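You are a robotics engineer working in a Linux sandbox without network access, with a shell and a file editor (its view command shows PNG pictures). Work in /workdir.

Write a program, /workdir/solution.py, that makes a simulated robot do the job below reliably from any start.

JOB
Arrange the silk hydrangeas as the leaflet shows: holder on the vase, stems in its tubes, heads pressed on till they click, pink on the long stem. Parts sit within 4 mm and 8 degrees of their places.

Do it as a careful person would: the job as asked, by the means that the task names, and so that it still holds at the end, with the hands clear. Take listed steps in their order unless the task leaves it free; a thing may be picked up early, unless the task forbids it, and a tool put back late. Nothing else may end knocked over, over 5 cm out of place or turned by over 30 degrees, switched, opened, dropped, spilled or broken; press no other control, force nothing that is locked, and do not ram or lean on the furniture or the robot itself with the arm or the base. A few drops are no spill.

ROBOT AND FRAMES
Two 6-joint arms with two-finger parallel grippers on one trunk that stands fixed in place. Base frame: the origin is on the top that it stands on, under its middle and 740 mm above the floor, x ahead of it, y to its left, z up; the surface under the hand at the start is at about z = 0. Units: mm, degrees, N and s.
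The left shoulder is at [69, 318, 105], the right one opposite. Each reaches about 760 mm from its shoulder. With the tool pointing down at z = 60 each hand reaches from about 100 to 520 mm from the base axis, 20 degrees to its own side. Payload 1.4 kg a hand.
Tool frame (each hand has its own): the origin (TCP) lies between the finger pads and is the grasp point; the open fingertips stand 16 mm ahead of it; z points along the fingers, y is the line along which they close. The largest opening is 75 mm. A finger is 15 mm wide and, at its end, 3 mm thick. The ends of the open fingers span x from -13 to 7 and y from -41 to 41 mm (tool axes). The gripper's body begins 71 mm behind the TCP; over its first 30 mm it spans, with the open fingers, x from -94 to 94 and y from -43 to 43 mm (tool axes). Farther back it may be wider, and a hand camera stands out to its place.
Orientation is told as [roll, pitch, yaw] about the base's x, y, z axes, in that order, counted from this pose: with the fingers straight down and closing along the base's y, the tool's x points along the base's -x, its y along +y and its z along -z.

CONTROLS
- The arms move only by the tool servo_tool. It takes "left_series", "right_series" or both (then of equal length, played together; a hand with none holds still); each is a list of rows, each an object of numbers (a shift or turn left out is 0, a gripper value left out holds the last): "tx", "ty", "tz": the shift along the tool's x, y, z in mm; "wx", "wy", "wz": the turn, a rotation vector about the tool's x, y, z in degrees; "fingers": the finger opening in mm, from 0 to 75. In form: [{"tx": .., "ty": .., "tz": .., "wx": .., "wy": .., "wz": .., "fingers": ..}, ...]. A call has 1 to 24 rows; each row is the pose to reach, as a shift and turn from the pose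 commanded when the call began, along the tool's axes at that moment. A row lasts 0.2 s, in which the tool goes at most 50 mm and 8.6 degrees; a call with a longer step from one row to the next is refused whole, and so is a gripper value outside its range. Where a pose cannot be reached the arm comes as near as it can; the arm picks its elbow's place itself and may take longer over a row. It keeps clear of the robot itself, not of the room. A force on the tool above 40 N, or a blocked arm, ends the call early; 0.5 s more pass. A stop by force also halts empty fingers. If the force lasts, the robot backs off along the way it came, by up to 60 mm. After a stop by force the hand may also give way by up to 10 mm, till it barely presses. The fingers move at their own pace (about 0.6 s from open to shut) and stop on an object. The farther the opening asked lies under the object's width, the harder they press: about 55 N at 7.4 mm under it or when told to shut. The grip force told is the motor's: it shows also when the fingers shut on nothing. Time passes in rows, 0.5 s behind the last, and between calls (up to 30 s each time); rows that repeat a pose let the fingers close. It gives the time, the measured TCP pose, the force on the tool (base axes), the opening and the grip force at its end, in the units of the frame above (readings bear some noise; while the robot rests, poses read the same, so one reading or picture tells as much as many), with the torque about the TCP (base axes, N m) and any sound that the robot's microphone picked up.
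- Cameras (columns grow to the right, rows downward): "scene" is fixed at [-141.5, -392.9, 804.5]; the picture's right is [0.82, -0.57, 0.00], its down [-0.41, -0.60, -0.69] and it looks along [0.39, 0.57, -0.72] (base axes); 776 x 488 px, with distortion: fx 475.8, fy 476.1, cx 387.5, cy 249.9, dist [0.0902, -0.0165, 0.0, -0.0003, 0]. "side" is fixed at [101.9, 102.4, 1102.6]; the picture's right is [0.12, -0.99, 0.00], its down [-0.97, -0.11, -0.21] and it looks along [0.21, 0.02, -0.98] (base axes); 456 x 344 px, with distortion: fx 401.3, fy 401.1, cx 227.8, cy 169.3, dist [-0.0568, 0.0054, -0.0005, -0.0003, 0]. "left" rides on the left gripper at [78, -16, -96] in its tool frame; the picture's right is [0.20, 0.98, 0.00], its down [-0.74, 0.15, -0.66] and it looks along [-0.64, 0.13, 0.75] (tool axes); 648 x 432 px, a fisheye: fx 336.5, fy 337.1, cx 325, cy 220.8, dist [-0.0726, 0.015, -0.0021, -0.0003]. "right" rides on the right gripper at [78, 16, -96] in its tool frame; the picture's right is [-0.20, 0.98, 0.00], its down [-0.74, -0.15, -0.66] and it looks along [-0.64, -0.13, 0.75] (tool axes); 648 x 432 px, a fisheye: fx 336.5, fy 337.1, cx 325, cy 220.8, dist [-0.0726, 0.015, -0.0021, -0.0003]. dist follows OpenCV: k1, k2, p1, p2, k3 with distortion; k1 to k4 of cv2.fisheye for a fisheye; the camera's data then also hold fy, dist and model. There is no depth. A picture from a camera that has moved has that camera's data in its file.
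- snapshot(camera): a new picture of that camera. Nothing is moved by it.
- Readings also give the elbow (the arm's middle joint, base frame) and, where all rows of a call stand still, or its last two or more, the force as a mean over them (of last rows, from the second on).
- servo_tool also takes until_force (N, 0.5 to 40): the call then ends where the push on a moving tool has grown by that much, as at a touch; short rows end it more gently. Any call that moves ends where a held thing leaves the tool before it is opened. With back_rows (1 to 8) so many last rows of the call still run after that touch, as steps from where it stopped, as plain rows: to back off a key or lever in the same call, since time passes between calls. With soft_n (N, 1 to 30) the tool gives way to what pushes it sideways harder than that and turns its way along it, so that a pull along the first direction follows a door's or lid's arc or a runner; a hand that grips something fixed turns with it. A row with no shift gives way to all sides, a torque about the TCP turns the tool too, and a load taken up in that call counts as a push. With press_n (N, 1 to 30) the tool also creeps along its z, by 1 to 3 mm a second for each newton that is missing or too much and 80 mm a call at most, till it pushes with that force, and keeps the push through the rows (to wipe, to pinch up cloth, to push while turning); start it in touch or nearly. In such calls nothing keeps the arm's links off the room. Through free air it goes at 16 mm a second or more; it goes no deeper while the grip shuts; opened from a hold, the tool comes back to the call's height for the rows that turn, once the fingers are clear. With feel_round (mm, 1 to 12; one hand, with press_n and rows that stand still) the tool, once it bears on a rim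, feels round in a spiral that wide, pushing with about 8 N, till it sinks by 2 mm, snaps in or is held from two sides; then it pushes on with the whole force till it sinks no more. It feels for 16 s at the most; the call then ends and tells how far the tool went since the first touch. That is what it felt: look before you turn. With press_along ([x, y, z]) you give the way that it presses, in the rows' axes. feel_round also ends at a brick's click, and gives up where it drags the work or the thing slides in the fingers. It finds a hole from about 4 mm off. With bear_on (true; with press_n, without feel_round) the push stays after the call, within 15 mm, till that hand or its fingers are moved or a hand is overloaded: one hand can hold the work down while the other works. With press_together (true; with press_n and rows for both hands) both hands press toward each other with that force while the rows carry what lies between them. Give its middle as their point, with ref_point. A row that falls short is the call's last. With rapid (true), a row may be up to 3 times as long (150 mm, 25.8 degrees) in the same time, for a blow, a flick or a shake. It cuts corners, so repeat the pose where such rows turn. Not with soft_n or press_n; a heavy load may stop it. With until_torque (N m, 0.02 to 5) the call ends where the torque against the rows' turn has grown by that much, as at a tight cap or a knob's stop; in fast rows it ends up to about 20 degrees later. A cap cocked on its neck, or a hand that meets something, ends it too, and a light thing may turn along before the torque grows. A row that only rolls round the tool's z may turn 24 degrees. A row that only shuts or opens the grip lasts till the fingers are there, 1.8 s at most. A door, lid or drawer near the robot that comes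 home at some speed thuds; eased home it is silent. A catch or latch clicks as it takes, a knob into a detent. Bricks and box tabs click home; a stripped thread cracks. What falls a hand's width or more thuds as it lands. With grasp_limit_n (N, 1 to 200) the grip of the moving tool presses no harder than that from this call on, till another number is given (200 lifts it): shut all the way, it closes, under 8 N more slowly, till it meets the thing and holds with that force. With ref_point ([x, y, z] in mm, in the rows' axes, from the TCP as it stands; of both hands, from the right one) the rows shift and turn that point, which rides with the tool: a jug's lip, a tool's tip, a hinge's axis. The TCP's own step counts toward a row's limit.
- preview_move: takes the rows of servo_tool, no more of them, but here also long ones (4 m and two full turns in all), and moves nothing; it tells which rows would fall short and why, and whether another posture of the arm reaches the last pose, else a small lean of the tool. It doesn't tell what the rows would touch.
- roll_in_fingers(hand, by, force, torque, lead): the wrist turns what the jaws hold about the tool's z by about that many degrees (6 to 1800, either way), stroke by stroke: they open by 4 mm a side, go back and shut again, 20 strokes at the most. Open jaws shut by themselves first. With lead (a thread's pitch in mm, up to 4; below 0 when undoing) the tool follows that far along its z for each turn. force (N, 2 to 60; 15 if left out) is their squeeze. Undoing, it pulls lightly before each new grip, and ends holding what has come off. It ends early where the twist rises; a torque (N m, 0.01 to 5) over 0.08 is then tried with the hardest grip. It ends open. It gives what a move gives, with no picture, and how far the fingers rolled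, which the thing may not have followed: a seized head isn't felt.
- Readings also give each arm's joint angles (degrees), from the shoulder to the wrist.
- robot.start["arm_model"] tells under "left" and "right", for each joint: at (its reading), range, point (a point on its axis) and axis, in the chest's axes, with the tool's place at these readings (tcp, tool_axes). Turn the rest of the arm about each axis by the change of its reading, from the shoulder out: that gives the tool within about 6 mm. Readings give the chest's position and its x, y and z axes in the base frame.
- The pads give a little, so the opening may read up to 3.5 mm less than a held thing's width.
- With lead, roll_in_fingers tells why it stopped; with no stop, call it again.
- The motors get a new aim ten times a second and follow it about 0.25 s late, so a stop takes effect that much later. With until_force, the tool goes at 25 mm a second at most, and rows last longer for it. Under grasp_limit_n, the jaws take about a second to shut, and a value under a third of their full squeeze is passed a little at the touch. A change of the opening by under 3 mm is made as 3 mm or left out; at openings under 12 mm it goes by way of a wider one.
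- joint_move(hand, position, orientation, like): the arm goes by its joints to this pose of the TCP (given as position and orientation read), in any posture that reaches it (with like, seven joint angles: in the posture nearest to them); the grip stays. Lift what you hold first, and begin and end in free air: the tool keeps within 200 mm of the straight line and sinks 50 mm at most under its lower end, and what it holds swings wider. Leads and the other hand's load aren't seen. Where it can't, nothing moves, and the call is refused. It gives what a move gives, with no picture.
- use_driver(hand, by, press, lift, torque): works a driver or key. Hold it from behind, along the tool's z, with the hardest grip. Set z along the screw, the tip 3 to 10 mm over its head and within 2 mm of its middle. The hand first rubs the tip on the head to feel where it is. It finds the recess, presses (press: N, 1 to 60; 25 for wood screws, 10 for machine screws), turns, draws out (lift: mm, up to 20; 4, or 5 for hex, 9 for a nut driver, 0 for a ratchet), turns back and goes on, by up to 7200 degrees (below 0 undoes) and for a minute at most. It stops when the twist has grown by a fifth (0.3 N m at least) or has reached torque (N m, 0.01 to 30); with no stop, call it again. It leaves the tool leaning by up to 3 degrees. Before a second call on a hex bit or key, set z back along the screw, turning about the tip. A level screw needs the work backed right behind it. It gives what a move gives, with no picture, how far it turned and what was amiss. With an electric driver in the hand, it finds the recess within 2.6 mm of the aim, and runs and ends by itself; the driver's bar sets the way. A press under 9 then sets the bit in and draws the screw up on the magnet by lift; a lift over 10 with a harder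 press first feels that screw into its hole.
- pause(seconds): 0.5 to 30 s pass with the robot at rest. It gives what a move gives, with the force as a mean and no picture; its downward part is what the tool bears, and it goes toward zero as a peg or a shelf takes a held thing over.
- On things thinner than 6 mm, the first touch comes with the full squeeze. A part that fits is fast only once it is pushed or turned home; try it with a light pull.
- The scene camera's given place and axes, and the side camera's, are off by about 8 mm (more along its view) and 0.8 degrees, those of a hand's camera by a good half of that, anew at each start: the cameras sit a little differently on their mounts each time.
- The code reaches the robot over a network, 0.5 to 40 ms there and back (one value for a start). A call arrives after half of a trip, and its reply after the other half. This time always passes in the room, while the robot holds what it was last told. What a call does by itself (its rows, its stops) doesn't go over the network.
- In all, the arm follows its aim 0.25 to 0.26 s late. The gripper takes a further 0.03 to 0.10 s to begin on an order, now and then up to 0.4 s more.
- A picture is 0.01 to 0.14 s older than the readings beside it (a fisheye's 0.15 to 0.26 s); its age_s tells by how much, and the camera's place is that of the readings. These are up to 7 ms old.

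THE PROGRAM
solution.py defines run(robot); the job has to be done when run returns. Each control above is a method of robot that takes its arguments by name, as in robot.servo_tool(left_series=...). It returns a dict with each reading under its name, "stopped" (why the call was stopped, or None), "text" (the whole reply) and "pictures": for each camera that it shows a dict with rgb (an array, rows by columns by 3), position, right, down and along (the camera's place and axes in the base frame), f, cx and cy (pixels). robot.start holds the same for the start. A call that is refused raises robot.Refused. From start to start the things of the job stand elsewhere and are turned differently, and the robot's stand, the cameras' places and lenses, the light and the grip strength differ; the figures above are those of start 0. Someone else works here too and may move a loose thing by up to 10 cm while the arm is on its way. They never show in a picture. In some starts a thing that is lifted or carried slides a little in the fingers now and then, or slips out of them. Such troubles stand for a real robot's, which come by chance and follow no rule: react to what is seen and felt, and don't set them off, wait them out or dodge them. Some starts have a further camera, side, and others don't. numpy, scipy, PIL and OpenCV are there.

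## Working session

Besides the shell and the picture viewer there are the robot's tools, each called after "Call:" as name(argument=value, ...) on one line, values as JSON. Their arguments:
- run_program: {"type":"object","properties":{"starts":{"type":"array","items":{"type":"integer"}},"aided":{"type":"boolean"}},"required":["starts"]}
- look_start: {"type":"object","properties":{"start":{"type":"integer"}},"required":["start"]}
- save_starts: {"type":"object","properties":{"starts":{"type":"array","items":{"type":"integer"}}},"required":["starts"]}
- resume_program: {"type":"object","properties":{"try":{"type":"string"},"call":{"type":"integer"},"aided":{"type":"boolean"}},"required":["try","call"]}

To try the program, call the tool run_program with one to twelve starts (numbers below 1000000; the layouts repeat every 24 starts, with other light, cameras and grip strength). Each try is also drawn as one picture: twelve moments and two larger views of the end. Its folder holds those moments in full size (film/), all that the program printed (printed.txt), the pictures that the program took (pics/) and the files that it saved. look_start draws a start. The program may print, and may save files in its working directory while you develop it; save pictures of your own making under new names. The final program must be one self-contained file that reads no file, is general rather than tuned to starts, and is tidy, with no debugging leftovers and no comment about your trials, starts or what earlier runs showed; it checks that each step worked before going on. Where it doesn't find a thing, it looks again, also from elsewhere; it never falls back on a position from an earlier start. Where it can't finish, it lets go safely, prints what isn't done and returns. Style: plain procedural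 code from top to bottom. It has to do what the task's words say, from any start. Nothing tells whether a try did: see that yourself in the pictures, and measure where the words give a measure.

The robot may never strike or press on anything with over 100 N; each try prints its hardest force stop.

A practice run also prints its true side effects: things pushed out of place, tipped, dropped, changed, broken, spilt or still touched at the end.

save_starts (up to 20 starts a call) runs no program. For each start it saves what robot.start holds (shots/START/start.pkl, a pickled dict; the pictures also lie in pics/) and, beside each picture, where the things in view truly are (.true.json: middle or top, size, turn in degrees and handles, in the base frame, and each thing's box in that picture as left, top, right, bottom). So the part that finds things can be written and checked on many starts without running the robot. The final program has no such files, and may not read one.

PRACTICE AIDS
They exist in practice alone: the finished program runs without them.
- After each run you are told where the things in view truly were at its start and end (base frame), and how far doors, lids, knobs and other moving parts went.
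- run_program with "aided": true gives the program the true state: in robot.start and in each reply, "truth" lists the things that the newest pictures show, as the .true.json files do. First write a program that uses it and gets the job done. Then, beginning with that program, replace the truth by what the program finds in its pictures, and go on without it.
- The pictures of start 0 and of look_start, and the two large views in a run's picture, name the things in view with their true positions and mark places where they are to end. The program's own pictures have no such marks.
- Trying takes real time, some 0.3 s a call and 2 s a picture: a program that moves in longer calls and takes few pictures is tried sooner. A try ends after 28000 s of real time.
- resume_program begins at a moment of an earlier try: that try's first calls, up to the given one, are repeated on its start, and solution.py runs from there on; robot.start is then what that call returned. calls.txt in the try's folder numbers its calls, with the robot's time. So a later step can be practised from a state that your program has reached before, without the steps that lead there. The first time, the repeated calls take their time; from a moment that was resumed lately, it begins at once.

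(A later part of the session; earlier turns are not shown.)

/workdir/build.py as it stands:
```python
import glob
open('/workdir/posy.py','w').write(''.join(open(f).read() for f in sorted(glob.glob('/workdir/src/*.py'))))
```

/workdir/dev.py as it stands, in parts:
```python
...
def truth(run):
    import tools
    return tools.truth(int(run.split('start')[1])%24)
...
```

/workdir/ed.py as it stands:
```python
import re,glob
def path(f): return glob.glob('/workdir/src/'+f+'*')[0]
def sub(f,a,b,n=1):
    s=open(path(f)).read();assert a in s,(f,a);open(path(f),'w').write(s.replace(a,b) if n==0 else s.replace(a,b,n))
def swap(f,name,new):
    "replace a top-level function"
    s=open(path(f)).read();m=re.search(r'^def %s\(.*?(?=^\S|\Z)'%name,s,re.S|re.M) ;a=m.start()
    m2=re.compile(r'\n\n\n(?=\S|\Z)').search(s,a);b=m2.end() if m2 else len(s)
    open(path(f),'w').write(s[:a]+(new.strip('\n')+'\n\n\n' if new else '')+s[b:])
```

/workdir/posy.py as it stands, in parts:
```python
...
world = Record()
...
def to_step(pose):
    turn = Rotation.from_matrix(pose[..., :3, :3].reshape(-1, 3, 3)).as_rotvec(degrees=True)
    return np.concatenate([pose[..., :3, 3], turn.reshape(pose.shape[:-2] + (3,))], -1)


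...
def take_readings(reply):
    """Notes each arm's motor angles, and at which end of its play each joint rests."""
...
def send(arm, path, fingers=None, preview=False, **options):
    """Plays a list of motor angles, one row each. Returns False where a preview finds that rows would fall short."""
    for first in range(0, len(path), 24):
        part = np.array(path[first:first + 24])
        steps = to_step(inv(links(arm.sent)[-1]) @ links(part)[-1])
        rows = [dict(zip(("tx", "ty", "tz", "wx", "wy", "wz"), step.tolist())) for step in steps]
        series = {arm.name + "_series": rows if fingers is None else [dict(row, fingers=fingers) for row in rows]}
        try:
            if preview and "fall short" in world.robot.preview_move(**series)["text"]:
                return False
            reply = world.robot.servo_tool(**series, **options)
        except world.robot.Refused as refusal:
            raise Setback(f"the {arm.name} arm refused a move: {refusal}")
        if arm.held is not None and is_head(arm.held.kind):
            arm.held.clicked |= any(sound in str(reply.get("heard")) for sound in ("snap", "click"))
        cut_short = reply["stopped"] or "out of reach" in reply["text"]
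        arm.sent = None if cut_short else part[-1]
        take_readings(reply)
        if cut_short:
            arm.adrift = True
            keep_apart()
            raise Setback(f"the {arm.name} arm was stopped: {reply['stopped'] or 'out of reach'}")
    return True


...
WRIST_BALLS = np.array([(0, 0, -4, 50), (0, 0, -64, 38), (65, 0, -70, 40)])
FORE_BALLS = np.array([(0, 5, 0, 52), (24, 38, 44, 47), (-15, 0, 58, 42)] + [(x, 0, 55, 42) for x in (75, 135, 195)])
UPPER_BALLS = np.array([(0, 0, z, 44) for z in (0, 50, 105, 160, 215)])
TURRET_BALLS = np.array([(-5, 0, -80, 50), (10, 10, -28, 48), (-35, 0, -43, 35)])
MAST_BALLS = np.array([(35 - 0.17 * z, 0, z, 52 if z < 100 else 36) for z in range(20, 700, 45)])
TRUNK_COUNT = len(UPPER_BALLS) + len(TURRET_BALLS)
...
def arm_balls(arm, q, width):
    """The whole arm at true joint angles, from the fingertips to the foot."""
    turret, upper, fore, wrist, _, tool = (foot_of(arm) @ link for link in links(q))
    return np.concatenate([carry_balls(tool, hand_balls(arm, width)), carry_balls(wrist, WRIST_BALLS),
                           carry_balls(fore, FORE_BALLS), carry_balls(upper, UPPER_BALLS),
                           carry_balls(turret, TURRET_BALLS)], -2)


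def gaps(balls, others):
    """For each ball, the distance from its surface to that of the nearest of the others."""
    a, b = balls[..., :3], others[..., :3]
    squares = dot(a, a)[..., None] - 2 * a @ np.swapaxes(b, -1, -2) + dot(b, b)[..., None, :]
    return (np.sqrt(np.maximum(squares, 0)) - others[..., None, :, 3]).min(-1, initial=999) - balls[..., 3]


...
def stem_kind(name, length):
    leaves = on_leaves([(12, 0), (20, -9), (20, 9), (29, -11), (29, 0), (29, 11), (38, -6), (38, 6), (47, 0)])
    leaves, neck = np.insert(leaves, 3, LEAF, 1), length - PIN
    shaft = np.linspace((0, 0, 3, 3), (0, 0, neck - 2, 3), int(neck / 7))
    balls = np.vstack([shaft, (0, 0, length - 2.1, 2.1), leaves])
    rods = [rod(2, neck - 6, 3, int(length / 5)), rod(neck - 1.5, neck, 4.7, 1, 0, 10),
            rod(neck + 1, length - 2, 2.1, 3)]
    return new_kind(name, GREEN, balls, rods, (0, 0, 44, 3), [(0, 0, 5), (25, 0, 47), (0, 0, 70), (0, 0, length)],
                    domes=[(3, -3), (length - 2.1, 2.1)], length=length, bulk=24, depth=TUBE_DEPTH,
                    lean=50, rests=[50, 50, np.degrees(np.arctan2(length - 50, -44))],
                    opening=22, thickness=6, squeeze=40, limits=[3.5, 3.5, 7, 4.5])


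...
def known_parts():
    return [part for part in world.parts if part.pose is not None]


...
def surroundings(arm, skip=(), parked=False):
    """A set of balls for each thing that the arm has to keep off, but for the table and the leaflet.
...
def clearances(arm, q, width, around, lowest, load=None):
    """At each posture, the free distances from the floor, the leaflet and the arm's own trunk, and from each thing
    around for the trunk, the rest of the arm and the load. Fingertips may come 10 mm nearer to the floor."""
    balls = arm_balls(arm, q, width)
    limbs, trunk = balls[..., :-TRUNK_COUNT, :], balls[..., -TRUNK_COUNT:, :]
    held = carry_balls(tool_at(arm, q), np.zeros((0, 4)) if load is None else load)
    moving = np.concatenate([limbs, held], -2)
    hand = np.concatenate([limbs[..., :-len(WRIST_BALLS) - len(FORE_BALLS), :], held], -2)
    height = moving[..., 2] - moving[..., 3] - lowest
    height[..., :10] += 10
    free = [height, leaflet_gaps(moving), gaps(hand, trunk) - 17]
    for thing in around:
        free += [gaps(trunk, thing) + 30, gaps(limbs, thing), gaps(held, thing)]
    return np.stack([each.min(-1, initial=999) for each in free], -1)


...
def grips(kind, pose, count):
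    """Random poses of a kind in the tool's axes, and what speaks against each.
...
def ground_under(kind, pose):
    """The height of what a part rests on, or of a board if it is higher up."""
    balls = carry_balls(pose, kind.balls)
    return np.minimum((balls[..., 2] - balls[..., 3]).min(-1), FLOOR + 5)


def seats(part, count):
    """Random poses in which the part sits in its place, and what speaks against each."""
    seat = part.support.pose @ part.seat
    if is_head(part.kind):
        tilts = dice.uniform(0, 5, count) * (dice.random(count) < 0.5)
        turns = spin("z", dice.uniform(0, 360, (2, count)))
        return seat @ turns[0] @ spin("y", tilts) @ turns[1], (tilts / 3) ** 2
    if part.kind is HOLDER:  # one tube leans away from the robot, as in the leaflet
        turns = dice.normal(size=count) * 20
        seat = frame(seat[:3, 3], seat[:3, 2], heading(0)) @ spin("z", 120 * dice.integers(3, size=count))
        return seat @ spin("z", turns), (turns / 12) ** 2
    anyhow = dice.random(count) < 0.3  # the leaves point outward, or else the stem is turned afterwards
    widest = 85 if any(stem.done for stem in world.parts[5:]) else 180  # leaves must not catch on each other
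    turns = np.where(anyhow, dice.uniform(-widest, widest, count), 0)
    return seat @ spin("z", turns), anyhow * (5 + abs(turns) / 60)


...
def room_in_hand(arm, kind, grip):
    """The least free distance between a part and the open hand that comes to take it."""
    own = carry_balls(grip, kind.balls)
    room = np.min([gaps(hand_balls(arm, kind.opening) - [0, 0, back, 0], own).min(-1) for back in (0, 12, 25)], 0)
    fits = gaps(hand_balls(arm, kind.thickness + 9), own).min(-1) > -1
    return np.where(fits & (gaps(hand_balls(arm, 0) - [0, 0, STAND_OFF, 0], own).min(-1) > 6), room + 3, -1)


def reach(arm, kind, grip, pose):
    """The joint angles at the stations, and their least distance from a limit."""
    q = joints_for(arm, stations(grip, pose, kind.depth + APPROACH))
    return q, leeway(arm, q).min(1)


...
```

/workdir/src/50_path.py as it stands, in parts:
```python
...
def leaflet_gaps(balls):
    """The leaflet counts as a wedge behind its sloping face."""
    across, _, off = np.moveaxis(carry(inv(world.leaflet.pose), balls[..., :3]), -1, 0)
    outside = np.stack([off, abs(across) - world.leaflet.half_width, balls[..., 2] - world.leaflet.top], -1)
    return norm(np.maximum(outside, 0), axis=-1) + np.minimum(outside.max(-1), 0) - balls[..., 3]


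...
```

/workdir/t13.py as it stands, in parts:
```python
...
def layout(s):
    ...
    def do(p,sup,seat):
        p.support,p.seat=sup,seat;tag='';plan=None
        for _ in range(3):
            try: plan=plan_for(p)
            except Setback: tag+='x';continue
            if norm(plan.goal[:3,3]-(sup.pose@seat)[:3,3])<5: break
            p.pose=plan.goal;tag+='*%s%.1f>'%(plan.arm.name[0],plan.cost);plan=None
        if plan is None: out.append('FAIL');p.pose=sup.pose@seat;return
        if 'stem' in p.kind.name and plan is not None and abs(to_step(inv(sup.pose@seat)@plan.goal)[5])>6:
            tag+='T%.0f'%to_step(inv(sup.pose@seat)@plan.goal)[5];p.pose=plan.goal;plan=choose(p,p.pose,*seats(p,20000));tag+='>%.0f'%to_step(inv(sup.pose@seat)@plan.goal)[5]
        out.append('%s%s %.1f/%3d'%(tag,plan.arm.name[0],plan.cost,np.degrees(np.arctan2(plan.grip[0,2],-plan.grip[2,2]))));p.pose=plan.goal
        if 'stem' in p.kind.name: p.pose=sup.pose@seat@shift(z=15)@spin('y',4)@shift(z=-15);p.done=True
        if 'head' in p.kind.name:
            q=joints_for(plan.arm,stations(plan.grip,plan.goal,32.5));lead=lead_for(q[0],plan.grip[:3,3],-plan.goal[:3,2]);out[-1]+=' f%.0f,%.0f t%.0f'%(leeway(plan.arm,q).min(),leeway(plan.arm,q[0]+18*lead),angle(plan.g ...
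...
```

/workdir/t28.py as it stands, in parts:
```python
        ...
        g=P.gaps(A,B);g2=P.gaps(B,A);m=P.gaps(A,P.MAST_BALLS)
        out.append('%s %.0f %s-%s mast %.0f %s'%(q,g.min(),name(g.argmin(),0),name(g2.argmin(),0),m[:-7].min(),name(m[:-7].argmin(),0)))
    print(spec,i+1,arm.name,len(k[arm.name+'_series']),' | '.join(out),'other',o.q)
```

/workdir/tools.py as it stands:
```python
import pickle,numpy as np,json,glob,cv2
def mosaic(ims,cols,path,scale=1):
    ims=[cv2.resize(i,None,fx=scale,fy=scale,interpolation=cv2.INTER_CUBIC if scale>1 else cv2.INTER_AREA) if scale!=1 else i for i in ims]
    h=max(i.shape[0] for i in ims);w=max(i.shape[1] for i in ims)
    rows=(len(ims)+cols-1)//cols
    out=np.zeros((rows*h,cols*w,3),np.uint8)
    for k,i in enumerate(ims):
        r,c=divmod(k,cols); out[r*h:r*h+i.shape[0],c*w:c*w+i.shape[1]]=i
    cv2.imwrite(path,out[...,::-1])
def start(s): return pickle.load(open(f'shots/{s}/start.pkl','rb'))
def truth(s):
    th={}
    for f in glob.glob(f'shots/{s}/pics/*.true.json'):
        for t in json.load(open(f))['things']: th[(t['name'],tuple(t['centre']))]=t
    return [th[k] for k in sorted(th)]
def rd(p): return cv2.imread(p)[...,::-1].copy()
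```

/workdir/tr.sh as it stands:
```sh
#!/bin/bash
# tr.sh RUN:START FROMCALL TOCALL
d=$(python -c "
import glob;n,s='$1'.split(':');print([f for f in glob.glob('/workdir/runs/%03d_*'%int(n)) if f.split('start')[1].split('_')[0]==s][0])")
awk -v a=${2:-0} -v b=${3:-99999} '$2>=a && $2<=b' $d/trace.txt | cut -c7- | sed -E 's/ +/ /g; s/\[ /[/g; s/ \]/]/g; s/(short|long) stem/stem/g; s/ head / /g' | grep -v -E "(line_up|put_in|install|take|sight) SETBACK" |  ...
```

```bash
cd /workdir && cat src/25_body.py; cat ev.py | head -60; ls runs | tail -50; du -sh runs; df -h . | tail -1
```

```text
# ---------------------------------------------------------------- the room the arms take up

# Balls (x, y, z, radius). A finger's y counts from its pad; its first five balls are the tip.
FINGER_BALLS = np.array(
    [(x, 1.5, 13, 3.2) for x in (-3, 3.5)] + [(x, 2.2, 5, 4.5) for x in (-11, -4, 3)]
    + [(x, 3.2, -6, 6) for x in (-17, -8, 1.5)] + [(x, 6, -20, 8.5) for x in (-25, -13, -1)]
    + [(x, 10, -38, 12) for x in (-36, -20, -4)] + [(x, 12, -59, 16) for x in (-80, -56, -32, -8)])
PALM_BALLS = np.array(
    [(x, y, -82, 21) for x in (-78, -44, -10) for y in (-27, 0, 27)] + [(-44, 0, z, 35) for z in (-112, -150)])
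WRIST_BALLS = np.array([(0, 0, -4, 50), (0, 0, -64, 38), (65, 0, -70, 40)])
FORE_BALLS = np.array([(0, 5, 0, 52), (24, 38, 44, 47), (-15, 0, 58, 42)] + [(x, 0, 55, 42) for x in (75, 135, 195)])
UPPER_BALLS = np.array([(0, 0, z, 44) for z in (0, 50, 105, 160, 215)])
TURRET_BALLS = np.array([(-5, 0, -80, 50), (10, 10, -28, 48), (-35, 0, -43, 35)])
MAST_BALLS = np.array([(35 - 0.17 * z, 0, z, 52 if z < 100 else 36) for z in range(20, 700, 45)])
TRUNK_COUNT = len(UPPER_BALLS) + len(TURRET_BALLS)


def carry_balls(pose, balls):
    centres = carry(pose, balls[:, :3])
    return np.concatenate([centres, np.broadcast_to(balls[:, 3:], centres.shape[:-1] + (1,))], -1)


def hand_balls(arm, width):
    """The gripper and its camera, in the tool's axes; the ten fingertip balls come first."""
    finger = FINGER_BALLS + [0, width / 2, 0, 0]
    fingers = np.stack([finger, finger * [1, -1, 1, 1]], 1).reshape(-1, 4)
    camera = carry(arm.mount @ from_step(arm.calibration[3]), np.array([(0, 0, -10)]))[0]
    bracket = np.linspace([-10, 0, -122, 10], [*camera, 10], 6)[1:-1]
    return np.vstack([fingers, PALM_BALLS, bracket, [*camera, 20]])


def arm_balls(arm, q, width):
    """The whole arm at true joint angles, from the fingertips to the foot."""
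    turret, upper, fore, wrist, _, tool = (foot_of(arm) @ link for link in links(q))
    return np.concatenate([carry_balls(tool, hand_balls(arm, width)), carry_balls(wrist, WRIST_BALLS),
                           carry_balls(fore, FORE_BALLS), carry_balls(upper, UPPER_BALLS),
                           carry_balls(turret, TURRET_BALLS)], -2)


def gaps(balls, others):
    """For each ball, the distance from its surface to that of the nearest of the others."""
    a, b = balls[..., :3], others[..., :3]
    squares = dot(a, a)[..., None] - 2 * a @ np.swapaxes(b, -1, -2) + dot(b, b)[..., None, :]
    return (np.sqrt(np.maximum(squares, 0)) - others[..., None, :, 3]).min(-1, initial=999) - balls[..., 3]


"views of logged events:  ev.py RUN CALL[,CALL] [half] "
import os;os.environ['OMP_NUM_THREADS']='1'
import sys,pickle,glob,numpy as np,cv2,dev,tools,posy as P
KIND={k.name:k for k in (P.VASE,P.HOLDER,P.LONG_STEM,P.SHORT_STEM,P.PINK_HEAD,P.WHITE_HEAD,P.flower_kind(P.LONG_STEM,P.PINK_HEAD),P.flower_kind(P.SHORT_STEM,P.WHITE_HEAD))}
def folder(r):
    n,s=r.split(':');return [f for f in glob.glob('/workdir/runs/%03d_*'%int(n)) if f.split('start')[1].split('_')[0]==s][0]
def events(run): return pickle.load(open(run+'/events.pkl','rb'))
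def log(run): return pickle.load(open(run+'/log.pkl','rb'))
def world(run):
    ck=sorted(glob.glob(run+'/ck_*.pkl'),key=os.path.getmtime)
    if not ck: ck=[open(run+'/from.txt').read()]
    w=pickle.load(open(ck[-1],'rb'))[0];P.world.__dict__.update(w.__dict__)
    for p in P.world.parts: p.kind=KIND[p.kind.name]
    for a in P.world.arms: a.__dict__.setdefault('cast',0.)
    P.world.__dict__.setdefault('gap',10.)
_files={}
def image(run,number,arm):
    if run not in _files:
        L=log(run);first=int(open(run+'/first.txt').read()) if os.path.exists(run+'/first.txt') else 0
        calls=[first+i+1 for i,e in enumerate(L) if e[0]=='snapshot']
        F=sorted((f for f in glob.glob(run+'/pics/*.png') if not f.split('/')[-1].startswith('000')),key=lambda f:int(f.split('/')[-1].split('_')[0]))
        _files[run]=dict(zip(calls,F[-len(calls):] if first else F))
    return tools.rd(_files[run][number]) if number in _files[run] else np.zeros((432,648,3),np.uint8)
def view(run,v):
    arm=P.world.arms[v['arm']=='right'];V=P.Record(**v);V.arm=arm;V.rgb=image(run,v['number'],v['arm']);P.develop(V);V.camera=v['camera'];V.states=v['states'];return V
def setup(run,e):
    "the world's parts as after the event; returns parts and views"
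    V=[view(run,v) for v in e['views']]
    for p,k,T in zip(P.world.parts,e['kinds'],V[-1].poses): p.kind,p.pose,p.arm=KIND[k],T,None
    for i,p in enumerate(P.world.parts):
        if e.get('held') and e['held'][i]: p.arm=P.world.arms[e['held'][i]=='right'];p.pose=np.linalg.inv(V[-1].states[p.arm.name].tool)@p.pose
    return [P.world.parts[i] for i in e['parts']],V
def find(run,call,name=None): return [e for e in events(run) if e['call']==call and name in (None,e['name'])][-1]
def survey(run,calibrated=True):
    "the first 34 views of a run, with the arms calibrated (cached)"
    L=log(run)
    if L[0][0]=='start': L=L[1:]
    R=P.Record(start=next(e[2] for e in L if 'left_position' in e[2]));P.set_up(R);V=[]
    F=sorted((f for f in glob.glob(run+'/pics/*.png') if not f.split('/')[-1].startswith('000')),key=lambda f:int(f.split('/')[-1].split('_')[0]))
    for i,(n,k,r,sent) in enumerate(L):
        if n=='snapshot':
            r['pictures'][k['camera']]['rgb']=tools.rd(F[len(V)]);R.snapshot=lambda camera:r
            V.append(P.snapshot(P.world.arms[k['camera']=='right']));V[-1].number=i+1;V[-1].arm.sample=V[-1]
            if len(V)==34: break
        elif 'left_position' in r: P.take_readings(r)
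    if not os.path.exists(run+'/cal2.pkl'):
        spots=P.calibrate(V);pickle.dump(([a.calibration for a in P.world.arms],spots),open(run+'/cal2.pkl','wb'))
    c,spots=pickle.load(open(run+'/cal2.pkl','rb'))
    for a,k in zip(P.world.arms,c): a.calibration=k
    for v in V: P.develop(v)
    return V,spots
if __name__=='__main__':
    half=float(sys.argv[1]);balls='b' in sys.argv[2];ims=[];cols=int(sys.argv[2][-1])
    for spec in sys.argv[3:]:
        r,calls=spec.split('@');run=folder(r);world(run)
        for c in calls.split(','):
            parts,V=setup(run,find(run,int(c)))
            for v in V[-3:]:
                T=P.pose_of(parts[0],v);X=T[:3,3] if len(parts)>1 else P.carry(T,parts[0].kind.core[None,:3])[0]
                im=dev.overlay(v,parts,X,half,360,balls=balls,edges='n' not in sys.argv[2]);cv2.putText(im,'%s v%d%s %.0f'%(r,v.number,v.arm.name[0],np.linalg.norm(v.camera[:3,3]-X)),(4,14),0,.5,(255,255,255),1);ims.append(im)
022_start15
022_start18
022_start3
022_start4
022_start5
022_start8
022_start9
023_start0
023_start1
024_start1
025_start1
025_start10
025_start17
025_start18
025_start20
025_start3
025_start4
025_start5
026_start18
026_start26
026_start30
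026_start31
026_start35
026_start36
026_start38
026_start43
027_start0
027_start16
027_start21
027_start22
027_start23
027_start30
027_start36
027_start38
028_start242
028_start246
028_start247
028_start249
028_start252
028_start254
028_start255
028_start262
029_start29
029_start36
029_start38
029_start56
029_start59
029_start61
029_start67
029_start70
9.3G	runs
/dev/vda        252G   12G   71G  14% /
```

```bash
cd /workdir && cat > t60.py <<'EOF'
"own-trunk gap of reached postures, and of balks"
import sys,ev,glob,os,time,numpy as np,posy as P
from posy import *
np.set_printoptions(precision=1,suppress=True,linewidth=200)
for run in sorted(glob.glob('runs/02[5679]_*')):
    if not os.path.exists(run+'/log.pkl'): continue
    try: ev.world(run)
    except Exception as e: print(run,e);continue
    L=ev.log(run);low=[]
    for i,e in enumerate(L):
        r=e[2]
        if not isinstance(r,dict): continue
        t=r.get('text','')
        if 'left_position' in r and e[0]=='servo_tool':
            take_readings(r)
            arm=world.arms['right_series' in e[1]]
            b=arm_balls(arm,arm.q,arm.width);limbs,trunk=b[:-TRUNK_COUNT],b[-TRUNK_COUNT:];hand=limbs[:-len(WRIST_BALLS)-len(FORE_BALLS)]
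            g=gaps(hand,trunk);k=g.argmin();j=(norm(trunk[:,:3]-hand[k,:3],axis=1)-trunk[:,3]).argmin()
            if 'body' in t or 'itself' in t: print('   BALK',i,arm.name,arm.q,'gap %.1f hand %d trunk %d'%(g.min(),k,j),'mast %.0f'%gaps(limbs,MAST_BALLS).min(),t[:200].replace('\n',' '))
            low.append((g.min(),i,k,j,arm.q.copy()))
    low.sort(key=lambda x:x[0]);print(run,'%.1f call %d hand %d trunk %d'%low[0][:4],low[0][4])
EOF
python t60.py 2>&1 | cut -c1-330
```

```text
runs/025_start1 34.4 call 1186 hand 51 trunk 0 [-71.6 -13.9 134.5  62.4 -60.6 -64.2]
runs/025_start10 31.9 call 462 hand 51 trunk 0 [ 46.5 -16.4 136.1  40.6  -4.9   5.2]
runs/025_start17 34.5 call 1502 hand 42 trunk 0 [ 46.7 -48.5 149.8  54.4  23.6  88.2]
runs/025_start18 [Errno 2] No such file or directory: 'runs/025_start18/from.txt'
runs/025_start20 19.4 call 502 hand 51 trunk 2 [ 30.7   0.4 123.   72.3  19.3   2.3]
runs/025_start3 20.8 call 635 hand 44 trunk 0 [ 20.3 -27.  141.9  66.8  -0.3 -48.5]
runs/025_start4 30.5 call 171 hand 42 trunk 0 [ 10.6 -20.3 139.4  78.2  45.8  85.6]
runs/025_start5 8.8 call 627 hand 51 trunk 1 [ 20.1 -24.1 140.5  67.8   4.3  38.3]
runs/026_start18 27.0 call 860 hand 35 trunk 0 [ 20.1 -38.5 141.9  72.7  52.   95.7]
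runs/026_start26 20.8 call 443 hand 51 trunk 1 [ 35.9  -9.4 127.4  73.9  26.7  46.5]
runs/026_start30 42.7 call 541 hand 51 trunk 0 [ 14.4 -48.1 149.8  33.7  31.  -24. ]
runs/026_start31 32.5 call 381 hand 46 trunk 0 [ 50.2 -63.8 162.6  34.2  35.5 106.5]
runs/026_start35 33.3 call 234 hand 51 trunk 2 [ -1.8 -32.  120.5  74.5   8.9  15.5]
runs/026_start36 31.2 call 851 hand 51 trunk 0 [ 31.6 -57.  161.2   5.2  68.1   7.7]
runs/026_start38 33.5 call 612 hand 44 trunk 0 [ 44.2 -13.7 142.1  67.6  21.9 -55.2]
runs/026_start43 21.2 call 836 hand 51 trunk 0 [-19.9 -48.8 151.9  36.4  20.3  25.2]
runs/027_start0 16.8 call 396 hand 51 trunk 1 [ 48.2 -14.  131.8  59.6  21.7  -0.2]
runs/027_start16 25.4 call 376 hand 51 trunk 0 [ 19.2 -57.7 150.   48.9 -18.8  39.2]
runs/027_start21 28.4 call 587 hand 44 trunk 0 [ 48.2 -35.3 143.2  64.8  -8.2 -77.4]
runs/027_start22 33.8 call 281 hand 36 trunk 0 [ 21.9 -35.4 143.   63.3   4.1 110.5]
runs/027_start23 45.4 call 82 hand 51 trunk 2 [-45.2 -29.8 114.1  79.2 -10.9 -34.6]
runs/027_start30 30.3 call 717 hand 51 trunk 1 [ 28.8 -21.  139.4  45.6  56.5  -4.6]
runs/027_start36 22.1 call 948 hand 51 trunk 0 [ 49.1 -16.6 136.1  70.7  25.5  56.4]
runs/027_start38 [Errno 2] No such file or directory: 'runs/027_start38/from.txt'
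runs/029_start29 9.1 call 670 hand 51 trunk 1 [ 17.  -19.6 140.   66.5   3.4  36.5]
runs/029_start36 26.0 call 511 hand 42 trunk 0 [ 36.5 -30.8 141.9  65.1  14.6  55.9]
   BALK 867 left [-58.4  -9.3 142.3  72.3  -7.   55. ] gap 11.2 hand 27 trunk 6 mast 115 t: 1419.0 left_position: [146.8, 265.9, 41.0] left_orientation: [-17.6, 19.5, -117.9] left_force: [-1.2, -0.6, 2.2] left_ft_torque: [0.07, 0.0, 0.02] left_gripper_width: 22.0 left_grasp_force: 0.0 lef
   BALK 1000 left [-65.   -6.4 140.6  73.8  -8.   48.1] gap 11.7 hand 27 trunk 6 mast 89 t: 1739.5 left_position: [141.4, 257.2, 47.0] left_orientation: [-16.7, 23.7, -118.6] left_force: [-2.1, -0.8, 2.7] left_ft_torque: [0.07, 0.02, 0.07] left_gripper_width: 22.0 left_grasp_force: 0.0 le
   BALK 1065 left [-64.5  -6.  140.4  74.3  -8.8  49.1] gap 12.7 hand 27 trunk 6 mast 90 t: 1892.6 left_position: [144.1, 259.2, 48.5] left_orientation: [-17.4, 24.4, -119.6] left_force: [-0.8, -1.1, 2.3] left_ft_torque: [0.09, 0.05, 0.05] left_gripper_width: 22.0 left_grasp_force: 0.0 le
runs/029_start38 11.1 call 866 hand 27 trunk 6 [-58.4  -9.4 142.2  72.6  -7.   55. ]
runs/029_start56 42.8 call 21 hand 51 trunk 2 [ 50.3 -23.9 110.6  77.9  18.6   3.6]
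runs/029_start59 33.6 call 325 hand 51 trunk 0 [-51.7 -34.6 143.8  32.1  37.4  20.4]
runs/029_start61 13.9 call 387 hand 51 trunk 1 [-32.1 -16.9 133.6  60.4   3.9  -8.8]
runs/029_start67 43.6 call 168 hand 51 trunk 1 [-74.8 -12.9 127.9  60.6 -23.9  20.6]
runs/029_start70 26.3 call 228 hand 51 trunk 0 [ 81.9 -36.4 143.2  35.6  27.2  11.6]
```

```bash
cd /workdir && cat > tmp/e102.py <<'EOF'
from ed import *
sub('50', 'gaps(hand, trunk) - 17]', 'gaps(hand, trunk) - 8, gaps(hand, turret) - 17]')
sub('50', '''    limbs, trunk = balls[..., :-TRUNK_COUNT, :], balls[..., -TRUNK_COUNT:, :]
''', '''    limbs, trunk, turret = balls[..., :-TRUNK_COUNT, :], balls[..., -TRUNK_COUNT:, :], balls[..., -len(TURRET_BALLS):, :]
''')
EOF
PYTHONPATH=/workdir python tmp/e102.py && python build.py && awk 'length>120' posy.py; (python t13.py 11 9 13 4 5 18 > tmp/a.txt &  python t13.py 2 6 8 17 19 20 12 > tmp/b.txt; wait); cat tmp/a.txt tmp/b.txt
```

```text
    limbs, trunk, turret = balls[..., :-TRUNK_COUNT, :], balls[..., -TRUNK_COUNT:, :], balls[..., -len(TURRET_BALLS):, :]
11 [390. 172.] l 1.3/-43 | l 3.6/-45 | *l2.5>l 2.5/-59 | FAIL | l 2.8/-58 f17,12 t0 | l 1.8/-40 f27,40 t0 | l 1.9/-42 f28,28 t0 22s
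9 [370. 207.] l 1.3/-28 | T132>62r 7.8/-97 | l 3.8/-56 | l 2.2/-64 | l 2.8/-59 f17,14 t0 | l 1.9/-38 f22,24 t0 | l 1.8/-29 f20,29 t0 12s
13 [376. -93.] r 1.3/-28 | l 1.8/-63 | r 1.7/-66 | xT-72>0r 1.9/-57 | r 2.7/-58 f17,14 t0 | r 1.9/-46 f29,29 t0 | r 1.7/-32 f34,40 t0 58s
4 [346. -70.] r 1.5/-23 | l 2.6/-69 | *r5.0>*r1.8>l 4.4/ 46 | r 2.1/-55 | r 2.7/-55 f14,9 t0 | r 1.7/-26 f30,36 t0 | r 1.9/-43 f23,23 t0 83s
5 [372. -55.] l 1.3/-47 | l 1.6/-85 | *l3.9>l 3.4/ 26 | l 2.0/-55 | l 2.9/-62 f21,33 t0 | r 1.9/-44 f25,23 t0 | r 1.7/-36 f39,45 t0 40s
18 [327. -50.] r 1.6/-22 | l 1.9/-88 | l 4.8/ 62 | l 5.2/-72 | r 2.9/-53 f11,6 t0 | r 1.6/-27 f31,36 t0 | r 2.0/-48 f29,27 t0 32s
2 [331. 190.] l 1.3/-28 | l 1.7/-80 | l 3.4/ 45 | l 2.7/ 26 | l 2.8/-55 f10,9 t1 | r 1.6/-28 f36,38 t0 | l 1.9/-42 f18,28 t0 9s
6 [313. 177.] l 1.4/-32 | l 1.8/-69 | l 2.8/ 65 | T-66>-0r 2.3/-64 | l 2.7/-56 f11,8 t0 | r 1.7/-26 f36,38 t0 | l 2.0/-33 f14,22 t0 42s
8 [395. 185.] l 1.4/-37 | l 1.7/-91 | T-63>-0r 1.7/-68 | l 7.0/-66 | l 2.8/-60 f21,18 t0 | l 1.9/-40 f25,28 t0 | l 2.5/-55 f27,35 t0 18s
17 [367. 179.] l 1.3/-44 | l 1.9/-63 | l 2.9/ 37 | *r5.4>r 2.3/-64 | l 2.8/-58 f15,12 t0 | l 1.9/-45 f29,31 t0 | l 1.8/-36 f21,34 t0 52s
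19 [340. -54.] l 1.2/-45 | l 1.7/-77 | l 2.6/-59 | T-60>0l 1.8/-57 | r 2.6/-56 f13,13 t0 | r 1.6/-28 f33,38 t0 | r 2.0/-42 f19,20 t0 19s
20 [371. 172.] l 1.3/-37 | l 1.7/-73 | l 2.1/-65 | l 2.6/-63 | l 2.8/-56 f11,9 t0 | l 1.9/-46 f27,33 t0 | l 1.9/-47 f31,35 t0 10s
12 [351. 186.] l 1.3/-33 | l 3.8/ 51 | *l3.2>*l3.3>r 2.0/-92 | l 3.6/ 31 | l 2.8/-58 f19,15 t0 | l 1.7/-34 f24,28 t0 | r 1.6/-26 f34,36 t0 79s
```

```bash
cd /workdir && sed -i "s/out.append('FAIL')/out.append('FAIL'+tag)/" t13.py && python - <<'EOF'
import re
s=open('/workdir/src/50_path.py').read()
s=s.replace('''    limbs, trunk, turret = balls[..., :-TRUNK_COUNT, :], balls[..., -TRUNK_COUNT:, :], balls[..., -len(TURRET_BALLS):, :]
''','''    limbs, trunk = balls[..., :-TRUNK_COUNT, :], balls[..., -TRUNK_COUNT:, :]
''').replace('''    free = [height, leaflet_gaps(moving), gaps(hand, trunk) - 8, gaps(hand, turret) - 17]
''','''    turret = trunk[..., len(UPPER_BALLS):, :]
    free = [height, leaflet_gaps(moving), gaps(hand, trunk) - 8, gaps(hand, turret) - 17]
''')
open('/workdir/src/50_path.py','w').write(s)
EOF
python build.py; (python t13.py 11 11 11 11 > tmp/a.txt &  python t13.py 9 9 9 13 13 > tmp/b.txt; wait); cat tmp/a.txt tmp/b.txt
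```

```text
11 [390. 172.] l 1.3/-43 | l 3.6/-45 | *l2.5>l 2.5/-59 | FAILxxx | l 2.8/-58 f17,12 t0 | l 1.8/-40 f27,40 t0 | l 1.9/-42 f28,28 t0 20s
11 [390. 172.] l 1.3/-43 | l 3.1/-49 | l 1.9/-70 | T71>-0l 1.9/-60 | l 2.7/-56 f13,11 t0 | l 1.9/-42 f27,29 t0 | l 1.7/-40 f30,42 t0 17s
11 [390. 172.] l 1.3/-42 | l 3.4/-41 | *l2.5>l 3.7/-60 | FAILxxx | l 2.8/-59 f17,14 t0 | l 1.7/-37 f33,40 t0 | l 2.0/-44 f31,33 t0 22s
11 [390. 172.] l 1.3/-46 | l 4.8/ 52 | *l2.5>l 2.5/-63 | FAILxxx | l 2.8/-58 f20,14 t0 | l 1.8/-37 f31,38 t0 | l 1.9/-40 f25,25 t0 30s
9 [370. 207.] l 1.3/-28 | T130>41l 7.6/-78 | l 4.5/-39 | *l1.7>l 1.9/-58 | l 2.8/-56 f11,7 t0 | l 1.7/-35 f27,32 t0 | l 1.9/-42 f26,30 t0 15s
9 [370. 207.] l 1.3/-34 | T131>37l 7.6/-69 | l 3.9/ 53 | l 2.4/-61 | l 2.8/-57 f19,13 t0 | l 1.9/-48 f33,36 t0 | l 1.8/-38 f26,36 t0 10s
9 [370. 207.] l 1.3/-32 | T135>67r 7.8/-88 | l 4.6/-34 | *l2.0>l 2.1/-65 | l 2.8/-57 f16,12 t0 | l 1.8/-38 f23,34 t0 | l 1.9/-42 f27,29 t0 21s
13 [376. -93.] r 1.4/-29 | l 1.8/-75 | l 4.6/ 60 | T-60>0l 1.8/-72 | r 2.7/-57 f16,12 t0 | r 1.7/-29 f32,37 t0 | r 1.9/-43 f27,27 t0 31s
13 [376. -93.] r 1.4/-31 | l 1.7/-69 | *r2.2>l 4.1/-48 | T-55>0l 1.7/-58 | r 2.7/-57 f15,10 t0 | r 1.7/-29 f33,38 t0 | r 1.9/-42 f24,25 t0 33s
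```

```bash
cd /workdir && ls runs | grep -E "start(11|35|59|83)$"; cat runs/029_start59/printed.txt | tail -30 | cut -c1-200; ./tr.sh 29:59 | grep -iE "plan|stopover|lay" | cut -c1-220 | head -40
```

```text
009_start11
026_start35
029_start59
The posy is finished.
calls 1342 pics 215 real 3328 robot 2908 cpu 224 mem 448
 327 plan_for <holder 1>
 327 choose <holder 1> -> plan(left cost 1.3 grip [10.7 -1.2 40.8 -163.7 -12.9 71.3]) 
 327 plan_for -> plan(left cost 1.3 grip [10.7 -1.2 40.8 -163.7 -12.9 71.3]) 
 327 take <holder 1> plan(left cost 1.3 grip [10.7 -1.2 40.8 -163.7 -12.9 71.3])
 353 choose <holder 1> None 2.00 -> plan(left cost 0.5 grip [10.9 -0.8 41.6 -163.5 -14.7 71.9]) 
 353 put_in <holder 1> plan(left cost 0.5 grip [10.9 -0.8 41.6 -163.5 -14.7 71.9])
 366 choose <holder 1> None [0.] 0.50 -> plan(left cost 0.5 grip [11. -1.2 40.6 -161.5 -17.2 72.]) 
 376 choose <holder 1> None [0.] 0.50 -> plan(left cost 0.5 grip [12. -0.3 40.3 -162.8 -16.2 72.4]) 
 400 choose <stem 6> -> plan(left cost 3.0 grip [35.9 0. 56.9 -110.3 -105.9 33.7]) 
 400 choose <stem 5> -> plan(left cost 3.0 grip [-33.7 -0. 59.1 -173.9 0.4 -46.2]) 
 400 choose <stem 7> -> plan(left cost 10.8 grip [57.3 -0. 41.6 -134.4 -39.8 82.9]) (4s)
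 412 plan_for <stem 6>
 412 choose <stem 6> -> plan(left cost 7.7 grip [41.7 0. 50.1 -74.3 -118.3 30.1]) 
 412 stopover <stem 6> 6.66
 412 stopover -> plan(left cost 2.7 grip [27.1 0. 61.8 -103. -120.8 23.5]) 
 412 plan_for -> plan(left cost 2.7 grip [27.1 0. 61.8 -103. -120.8 23.5]) (2s)
 412 take <stem 6> plan(left cost 2.7 grip [27.1 0. 61.8 -103. -120.8 23.5])
 445 stopover <stem 6>
 445 stopover -> plan(left cost 1.0 grip [30.7 0.7 63.9 -103.1 -116.4 27.3]) 
 445 lay_down <stem 6> plan(left cost 1.0 grip [30.7 0.7 63.9 -103.1 -116.4 27.3])
 471 plan_for <stem 6>
 471 choose <stem 6> -> plan(left cost 1.9 grip [54.8 0. 34.5 -56.8 -105.2 35.3]) 
 471 plan_for -> plan(left cost 1.9 grip [54.8 0. 34.5 -56.8 -105.2 35.3]) 
 471 take <stem 6> plan(left cost 1.9 grip [54.8 0. 34.5 -56.8 -105.2 35.3])
 492 choose <stem 6> None 2.00 -> plan(left cost 0.9 grip [55.6 0.3 32.7 -58.2 -103.6 37.]) 
 492 put_in <stem 6> plan(left cost 0.9 grip [55.6 0.3 32.7 -58.2 -103.6 37.])
 505 choose <stem 6> None [0.] 0.50 -> plan(left cost 0.9 grip [55.9 0.7 35.5 -59. -104.1 37.5]) 
 518 choose <stem 6> None [0.] 0.50 -> plan(left cost 0.9 grip [55.4 0.8 36.5 -58.1 -104.5 37.]) 
 529 choose <stem 6> None [0.] 0.50 -> plan(left cost 0.9 grip [55.1 0.5 35.8 -58.5 -104.4 37.1]) 
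 573 plan_for <stem 5>
 573 choose <stem 5> -> plan(left cost 2.1 grip [54.9 -0. 40. 39.6 -118.4 -21.3]) 
 573 plan_for -> plan(left cost 2.1 grip [54.9 -0. 40. 39.6 -118.4 -21.3]) 
 573 take <stem 5> plan(left cost 2.1 grip [54.9 -0. 40. 39.6 -118.4 -21.3])
 612 choose <stem 5> None 2.00 -> plan(left cost 1.0 grip [56.3 2.2 38.2 37.2 -117.4 -18.7]) 
 612 put_in <stem 5> plan(left cost 1.0 grip [56.3 2.2 38.2 37.2 -117.4 -18.7])
 627 choose <stem 5> None [0.] 0.50 -> plan(left cost 1.0 grip [56.2 1.9 39.9 37.1 -117.2 -18.8]) 
 642 choose <stem 5> None [0.] 0.50 -> plan(left cost 1.1 grip [56.9 1.7 41.1 36.2 -117.6 -18.3]) 
 682 plan_for <stem 5>
 682 choose <stem 5> -> plan(right cost 1.7 grip [53.9 -0. 34.4 154.5 -1.3 -91.4]) (4s)
 682 plan_for -> plan(right cost 1.7 grip [53.9 -0. 34.4 154.5 -1.3 -91.4]) (4s)
```

```bash
cd /workdir && ./tr.sh 29:59 680 1000 | grep -iE "plan_for|stopover|lay|put_in|take" | cut -c1-200 | head -30; mkdir -p tmp/va tmp/vb; for v in va vb; do cp posy.py t13.py dev.py tools.py tmp/$v/; done; sed -i 's/gaps(hand, turret) - 17/gaps(hand, turret) - 8/' tmp/va/posy.py; sed -i 's/widest = 85/widest = 180/' tmp/vb/posy.py; (python tmp/va/t13.py 11 11 11 11 > tmp/a.txt &  python tmp/vb/t13.py 11 11 11 11 > tmp/b.txt; wait); cat tmp/a.txt; echo; cat tmp/b.txt; python -c "
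import tools
for t in tools.truth(11): print(t['name'],t['centre'],t['yaw'],t.get('tilt'),t['size'])"
```

```text
 682 plan_for <stem 5>
 682 plan_for -> plan(right cost 1.7 grip [53.9 -0. 34.4 154.5 -1.3 -91.4]) (4s)
 682 take <stem 5> plan(right cost 1.7 grip [53.9 -0. 34.4 154.5 -1.3 -91.4])
 709 put_in <stem 5> plan(right cost 0.7 grip [54.8 -0.8 34. -153.3 0.4 93.])
 783 plan_for <stem 7>
 783 plan_for -> plan(left cost 4.6 grip [68.1 0. 38.9 -130.1 -38.7 87.8]) (5s)
 783 take <stem 7> plan(left cost 4.6 grip [68.1 0. 38.9 -130.1 -38.7 87.8])
 818 put_in <stem 7> plan(left cost 1.0 grip [66.7 0.3 38.1 -129.2 -39.4 88.2])
 940 plan_for <pink 2>
 940 plan_for -> plan(left cost 2.8 grip [35.9 10.6 21.5 -17.8 -120.3 29.5]) (2s)
 940 take <pink 2> plan(left cost 2.8 grip [35.9 10.6 21.5 -17.8 -120.3 29.5])
 973 put_in <pink 2> plan(left cost 1.3 grip [35. 10.7 19.9 -18.3 -118.4 29.1])
11 [390. 172.] l 1.3/-43 | l 3.6/-45 | *l2.5>l 2.5/-59 | FAILxxx | l 2.8/-58 f17,12 t0 | l 1.8/-40 f27,40 t0 | l 1.9/-42 f28,28 t0 16s
11 [390. 172.] l 1.3/-43 | l 3.1/-49 | l 1.9/-70 | T71>-0l 1.9/-60 | l 2.7/-56 f13,11 t0 | l 1.9/-42 f27,29 t0 | l 1.7/-40 f30,42 t0 13s
11 [390. 172.] l 1.3/-42 | l 3.4/-41 | *l2.5>l 3.5/-60 | FAILxxx | l 2.8/-59 f17,14 t0 | l 1.7/-37 f33,40 t0 | l 2.0/-44 f31,33 t0 16s
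11 [390. 172.] l 1.3/-46 | l 4.8/ 52 | *l2.5>l 2.5/-63 | FAILxxx | l 2.8/-58 f20,14 t0 | l 1.8/-37 f31,38 t0 | l 1.9/-40 f25,25 t0 25s

11 [390. 172.] l 1.3/-43 | l 3.6/-45 | l 5.3/ -2 | FAILxxx | l 2.8/-57 f12,9 t0 | l 1.7/-35 f33,39 t0 | l 1.9/-39 f23,25 t0 27s
11 [390. 172.] l 1.3/-43 | l 3.9/-45 | l 1.9/-75 | T75>-0l 1.9/-56 | l 2.8/-56 f17,11 t0 | l 1.9/-44 f29,32 t0 | l 1.8/-34 f33,38 t0 10s
11 [390. 172.] l 1.3/-33 | *l2.8>l 4.0/ 56 | l 1.8/-73 | T73>-0l 1.9/-57 | l 2.8/-55 f11,8 t0 | l 1.8/-46 f28,34 t0 | l 1.8/-35 f33,39 t0 12s
11 [390. 172.] l 1.3/-35 | *l3.0>l 3.4/ 65 | *l2.5>l 2.2/-59 | FAILxxx | l 2.8/-56 f13,9 t0 | l 1.7/-37 f32,39 t0 | l 1.9/-34 f17,20 t0 23s
hydrangea head [281.0, -130.0, 56.0] -99.0 0 [56.0, 54.0, 71.0]
hydrangea head [400.0, -149.0, 56.0] -99.0 0 [56.0, 54.0, 71.0]
hydrangea head [419.0, -25.0, 56.0] -99.0 0 [56.0, 54.0, 71.0]
leaflet [622.0, 171.0, 133.0] -87.0 0 [420.0, 193.0, 265.0]
long flower stem [354.0, 567.0, 38.0] -165.0 50 [49.0, 59.0, 136.0]
parts board [331.0, 491.0, 17.0] -81.0 0 [240.0, 250.0, 34.0]
parts board [350.0, -75.0, 15.0] -99.0 0 [240.0, 250.0, 29.0]
posy vase [390.0, 172.0, 40.0] 63.0 0 [108.0, 108.0, 80.0]
short flower stem [239.0, 536.0, 33.0] -37.0 45 [49.0, 59.0, 99.0]
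short flower stem [298.0, 306.0, 21.0] -43.0 89 [49.0, 59.0, 99.0]
stem holder [209.0, -6.0, 31.0] -153.0 11 [58.0, 58.0, 54.0]
```

```bash
cd /workdir && cat > t61.py <<'EOF'
import sys
args=sys.argv[1:];sys.argv=[sys.argv[0],'11']
exec(open('t13.py').read())
np.set_printoptions(precision=1,suppress=True,linewidth=200)
p=st[2];Q=layout.__globals__
save=[(x,x.pose) for x in world.parts];W=dict(world.__dict__)
P2=layout(11);start=[x.pose for x in P2['short stem']];world.__dict__.update(W)
print([T[:3,3] for T in start]);p.pose=start[1];p.done=False
for h,T in zip(P['white head'],[x.pose for x in P2['white head']]): h.pose=T
print('pose',p.pose)
for arm in world.arms:
    grip,costs=grips(p.kind,p.pose,40000);q,free=reach(arm,p.kind,grip,p.pose);ok=(free>3)&(costs<np.inf);print(arm.name,(costs<np.inf).sum(),ok.sum())
    if not ok.any(): continue
    q,grip,costs=q[ok][:3000],grip[ok][:3000],costs[ok][:3000]
    rh=room_in_hand(arm,p.kind,grip);print('in hand',(rh>1.8).sum());q,grip,costs=q[rh>1.8],grip[rh>1.8],costs[rh>1.8]
    qq=np.concatenate([q,(q[:,:1]+q[:,1:2])/2],1);around=surroundings(arm,[p],parked=True)
    C=clearances(arm,qq,p.kind.opening,around,ground_under(p.kind,p.pose)+6).min(1)
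    names=['floor','leaflet','trunk','turret']+[n+s for n in ['partner','claim','mast','sockets']+[x.kind.name for x in known_parts() if x is not p] for s in ('/t','/l','/h')]
    for n,c in zip(names,C.T):
        if (c<1.8).any(): print('  ',n,(c<1.8).mean().round(2))
    m=C.min(1);o=np.argsort(-m)[:12]
    for k in o: print(m[k].round(1),names[C[k].argmin()],costs[k].round(1),to_step(grip[k]),q[k,0])
EOF
python t61.py
```

```text
11 [390. 172.] l 1.3/-43 | l 3.6/-45 | *l2.5>l 2.5/-59 | FAILxxx | l 2.8/-58 f17,12 t0 | l 1.8/-40 f27,40 t0 | l 1.9/-42 f28,28 t0 14s
[array([200.3, 565.2,   0.9]), array([262.4, 339.2,   2.9])]
pose [[ -0.   -0.7   0.7 262.4]
 [  0.   -0.7  -0.7 339.2]
 [  1.    0.    0.    2.9]
 [  0.    0.    0.    1. ]]
left 9124 1248
in hand 1141
   floor 0.03
   vase/l 0.52
   holder/l 0.48
   long stem/l 0.3
   short stem/l 0.95
3.5 floor 3.9 [-15.2   0.   11.    1.6  80.6   1.9] [  27.6  -13.6  144.6   47.6   10.5 -109.7]
3.5 floor 3.6 [-23.    0.   10.1   0.7  82.9   0.8] [  23.   -13.8  144.2   47.2    7.8 -114.3]
3.5 floor 4.0 [ 22.3  -0.    4.8 -99.8  -0.7 149. ] [ 12.2 -15.2 142.8  37.9  18.6  52.9]
3.5 floor 3.7 [-24.2  -0.   10.4   2.6  82.5   3. ] [  23.9  -11.2  142.2   48.9    9.2 -113.3]
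3.5 floor 4.1 [  22.5    0.     6.   101.7   -2.5 -145.7] [ 12.4 -10.8 138.9  41.7  18.8  53.2]
3.5 floor 3.8 [-16.2  -0.   10.2  -0.7  79.2  -0.9] [  27.5  -17.2  147.7   44.6   10.8 -109.9]
3.5 floor 4.1 [  15.5   -0.    12.3  119.5   -4.1 -130.7] [  5.   -1.8 131.   49.5   7.2  47.8]
3.5 floor 2.0 [  63.3    0.     2.6  112.8   -6.  -134.1] [  0.7   3.5 125.2  47.5  11.9  42.8]
3.5 floor 3.7 [-28.4  -0.    8.1   2.8  78.6   3.4] [  26.   -11.1  143.4   47.    13.  -111.5]
3.5 floor 4.2 [-13.7  -0.   13.3   3.7  88.2   3.9] [  22.6   -9.2  139.2   53.3    4.5 -114.3]
3.5 floor 3.8 [-25.6   0.    8.3  -2.6  77.7  -3.3] [  24.9  -19.8  149.9   41.2   10.9 -112.6]
3.5 floor 4.1 [   9.9    0.    12.1 -117.7   -1.7  134.6] [  4.5  -8.6 137.   44.5   5.3  47.3]
right 9005 0
```

```bash
cd /workdir && cat > tmp/e103.py <<'EOF'
from ed import *
sub('45', 'rests=[50, 50, np.degrees(np.arctan2(length - 50, -44))],', 'rests=[50, 50, np.degrees(np.arctan2(length - 50, -44)), 270],')
EOF
PYTHONPATH=/workdir python tmp/e103.py && python build.py && sed -i "s/tag+='\*%s%.1f>'%(plan.arm.name\[0\],plan.cost)/tag+='*%s%.1f@%.0f>'%(plan.arm.name[0],plan.cost,np.degrees(np.arctan2(-plan.goal[2,0],plan.goal[2,2])))/" t13.py && (python t13.py 11 11 11 11 9 9 13 13 > tmp/a.txt &  python t13.py 4 5 12 17 18 8 3 > tmp/b.txt; wait); cat tmp/a.txt tmp/b.txt
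```

```text
11 [390. 172.] l 1.3/-43 | l 3.6/-45 | *l2.5@50>l 2.5/-59 | FAIL*l8.4@-88>*l5.3@-85>*l5.4@-82> | l 2.8/-59 f18,15 t0 | l 1.8/-35 f32,36 t0 | l 1.9/-40 f26,27 t0 44s
11 [390. 172.] l 1.3/-40 | l 3.3/-49 | l 1.9/-55 | *l5.4@-87>l 5.5/-76 | l 2.8/-58 f20,15 t0 | l 1.9/-45 f26,33 t0 | l 1.8/-27 f21,28 t0 26s
11 [390. 172.] l 1.3/-44 | l 3.3/-44 | *l3.0@50>l 2.1/-60 | *l8.1@-95>*l5.7@-84>T-57>-0r 1.7/-69 | l 2.8/-57 f17,12 t0 | l 1.8/-44 f32,36 t0 | l 1.8/-44 f29,34 t0 52s
11 [390. 172.] l 1.3/-42 | l 4.1/-41 | l 5.6/ -5 | *l6.9@-87>*l5.0@-82>l 6.9/-80 | l 2.8/-56 f15,10 t0 | l 1.7/-39 f31,34 t0 | l 1.9/-40 f24,28 t0 55s
9 [370. 207.] l 1.3/-35 | *l6.3@-86>T137>40r 7.7/-87 | l 4.5/-35 | *l2.3@51>l 2.8/-67 | l 2.9/-58 f15,10 t0 | l 1.8/-37 f24,28 t0 | l 1.9/-47 f34,34 t0 32s
9 [370. 207.] l 1.3/-32 | *l6.7@-82>T124>53r 7.8/-86 | l 4.5/-41 | *l1.9@50>l 1.9/-57 | l 2.8/-58 f16,13 t0 | l 1.8/-37 f27,35 t0 | l 1.9/-41 f26,29 t0 34s
13 [376. -93.] r 1.3/-34 | l 1.7/-62 | l 4.5/ 59 | *l7.2@-87>l 4.1/-69 | r 2.7/-56 f13,9 t0 | r 1.7/-29 f32,36 t0 | r 1.9/-46 f27,30 t0 43s
13 [376. -93.] r 1.4/-37 | l 1.8/-61 | l 5.0/ 58 | *l6.9@-88>l 4.4/-66 | r 2.8/-55 f12,10 t0 | r 1.7/-29 f30,37 t0 | r 1.9/-44 f25,29 t0 37s
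4 [346. -70.] r 1.6/-22 | l 2.6/-74 | r 3.0/-79 | *r2.2@50>l 3.3/-56 | r 2.7/-57 f24,17 t0 | r 2.0/-45 f24,24 t0 | r 1.7/-29 f33,38 t0 26s
5 [372. -55.] l 1.2/-55 | l 1.7/-89 | l 4.8/ 53 | r 2.2/-61 | l 3.0/-63 f21,35 t0 | r 1.6/-28 f35,39 t0 | r 2.0/-50 f31,32 t0 15s
12 [351. 186.] l 1.4/-32 | l 3.6/ 55 | l 3.6/ 40 | l 3.6/ 29 | l 2.7/-55 f12,8 t0 | r 1.6/-28 f34,35 t0 | l 1.9/-46 f22,33 t0 7s
17 [367. 179.] l 1.3/-46 | l 1.9/-69 | l 2.9/-56 | *r5.8@50>l 2.1/-59 | l 2.7/-58 f16,13 t0 | l 1.7/-34 f27,35 t0 | l 1.9/-44 f29,30 t0 28s
18 [327. -50.] r 1.5/-26 | l 1.9/-95 | l 4.6/ 60 | l 5.1/-72 | r 2.7/-54 f9,8 t0 | r 1.7/-31 f33,39 t0 | r 2.0/-43 f19,21 t0 41s
8 [395. 185.] l 1.4/-32 | l 1.7/-82 | T-57>-0r 1.7/-67 | *l6.0@-89>l 6.1/-66 | l 2.8/-57 f15,10 t0 | l 1.8/-45 f29,34 t0 | l 2.7/-56 f23,25 t0 42s
3 [303. 194.] l 1.5/-33 | l 4.6/ 58 | *l3.3@50>l 3.9/ 63 | *l2.0@50>l 3.0/-57 | l 2.8/-57 f14,10 t0 | r 1.6/-29 f42,42 t0 | l 2.6/-44 f11,21 t0 24s
```

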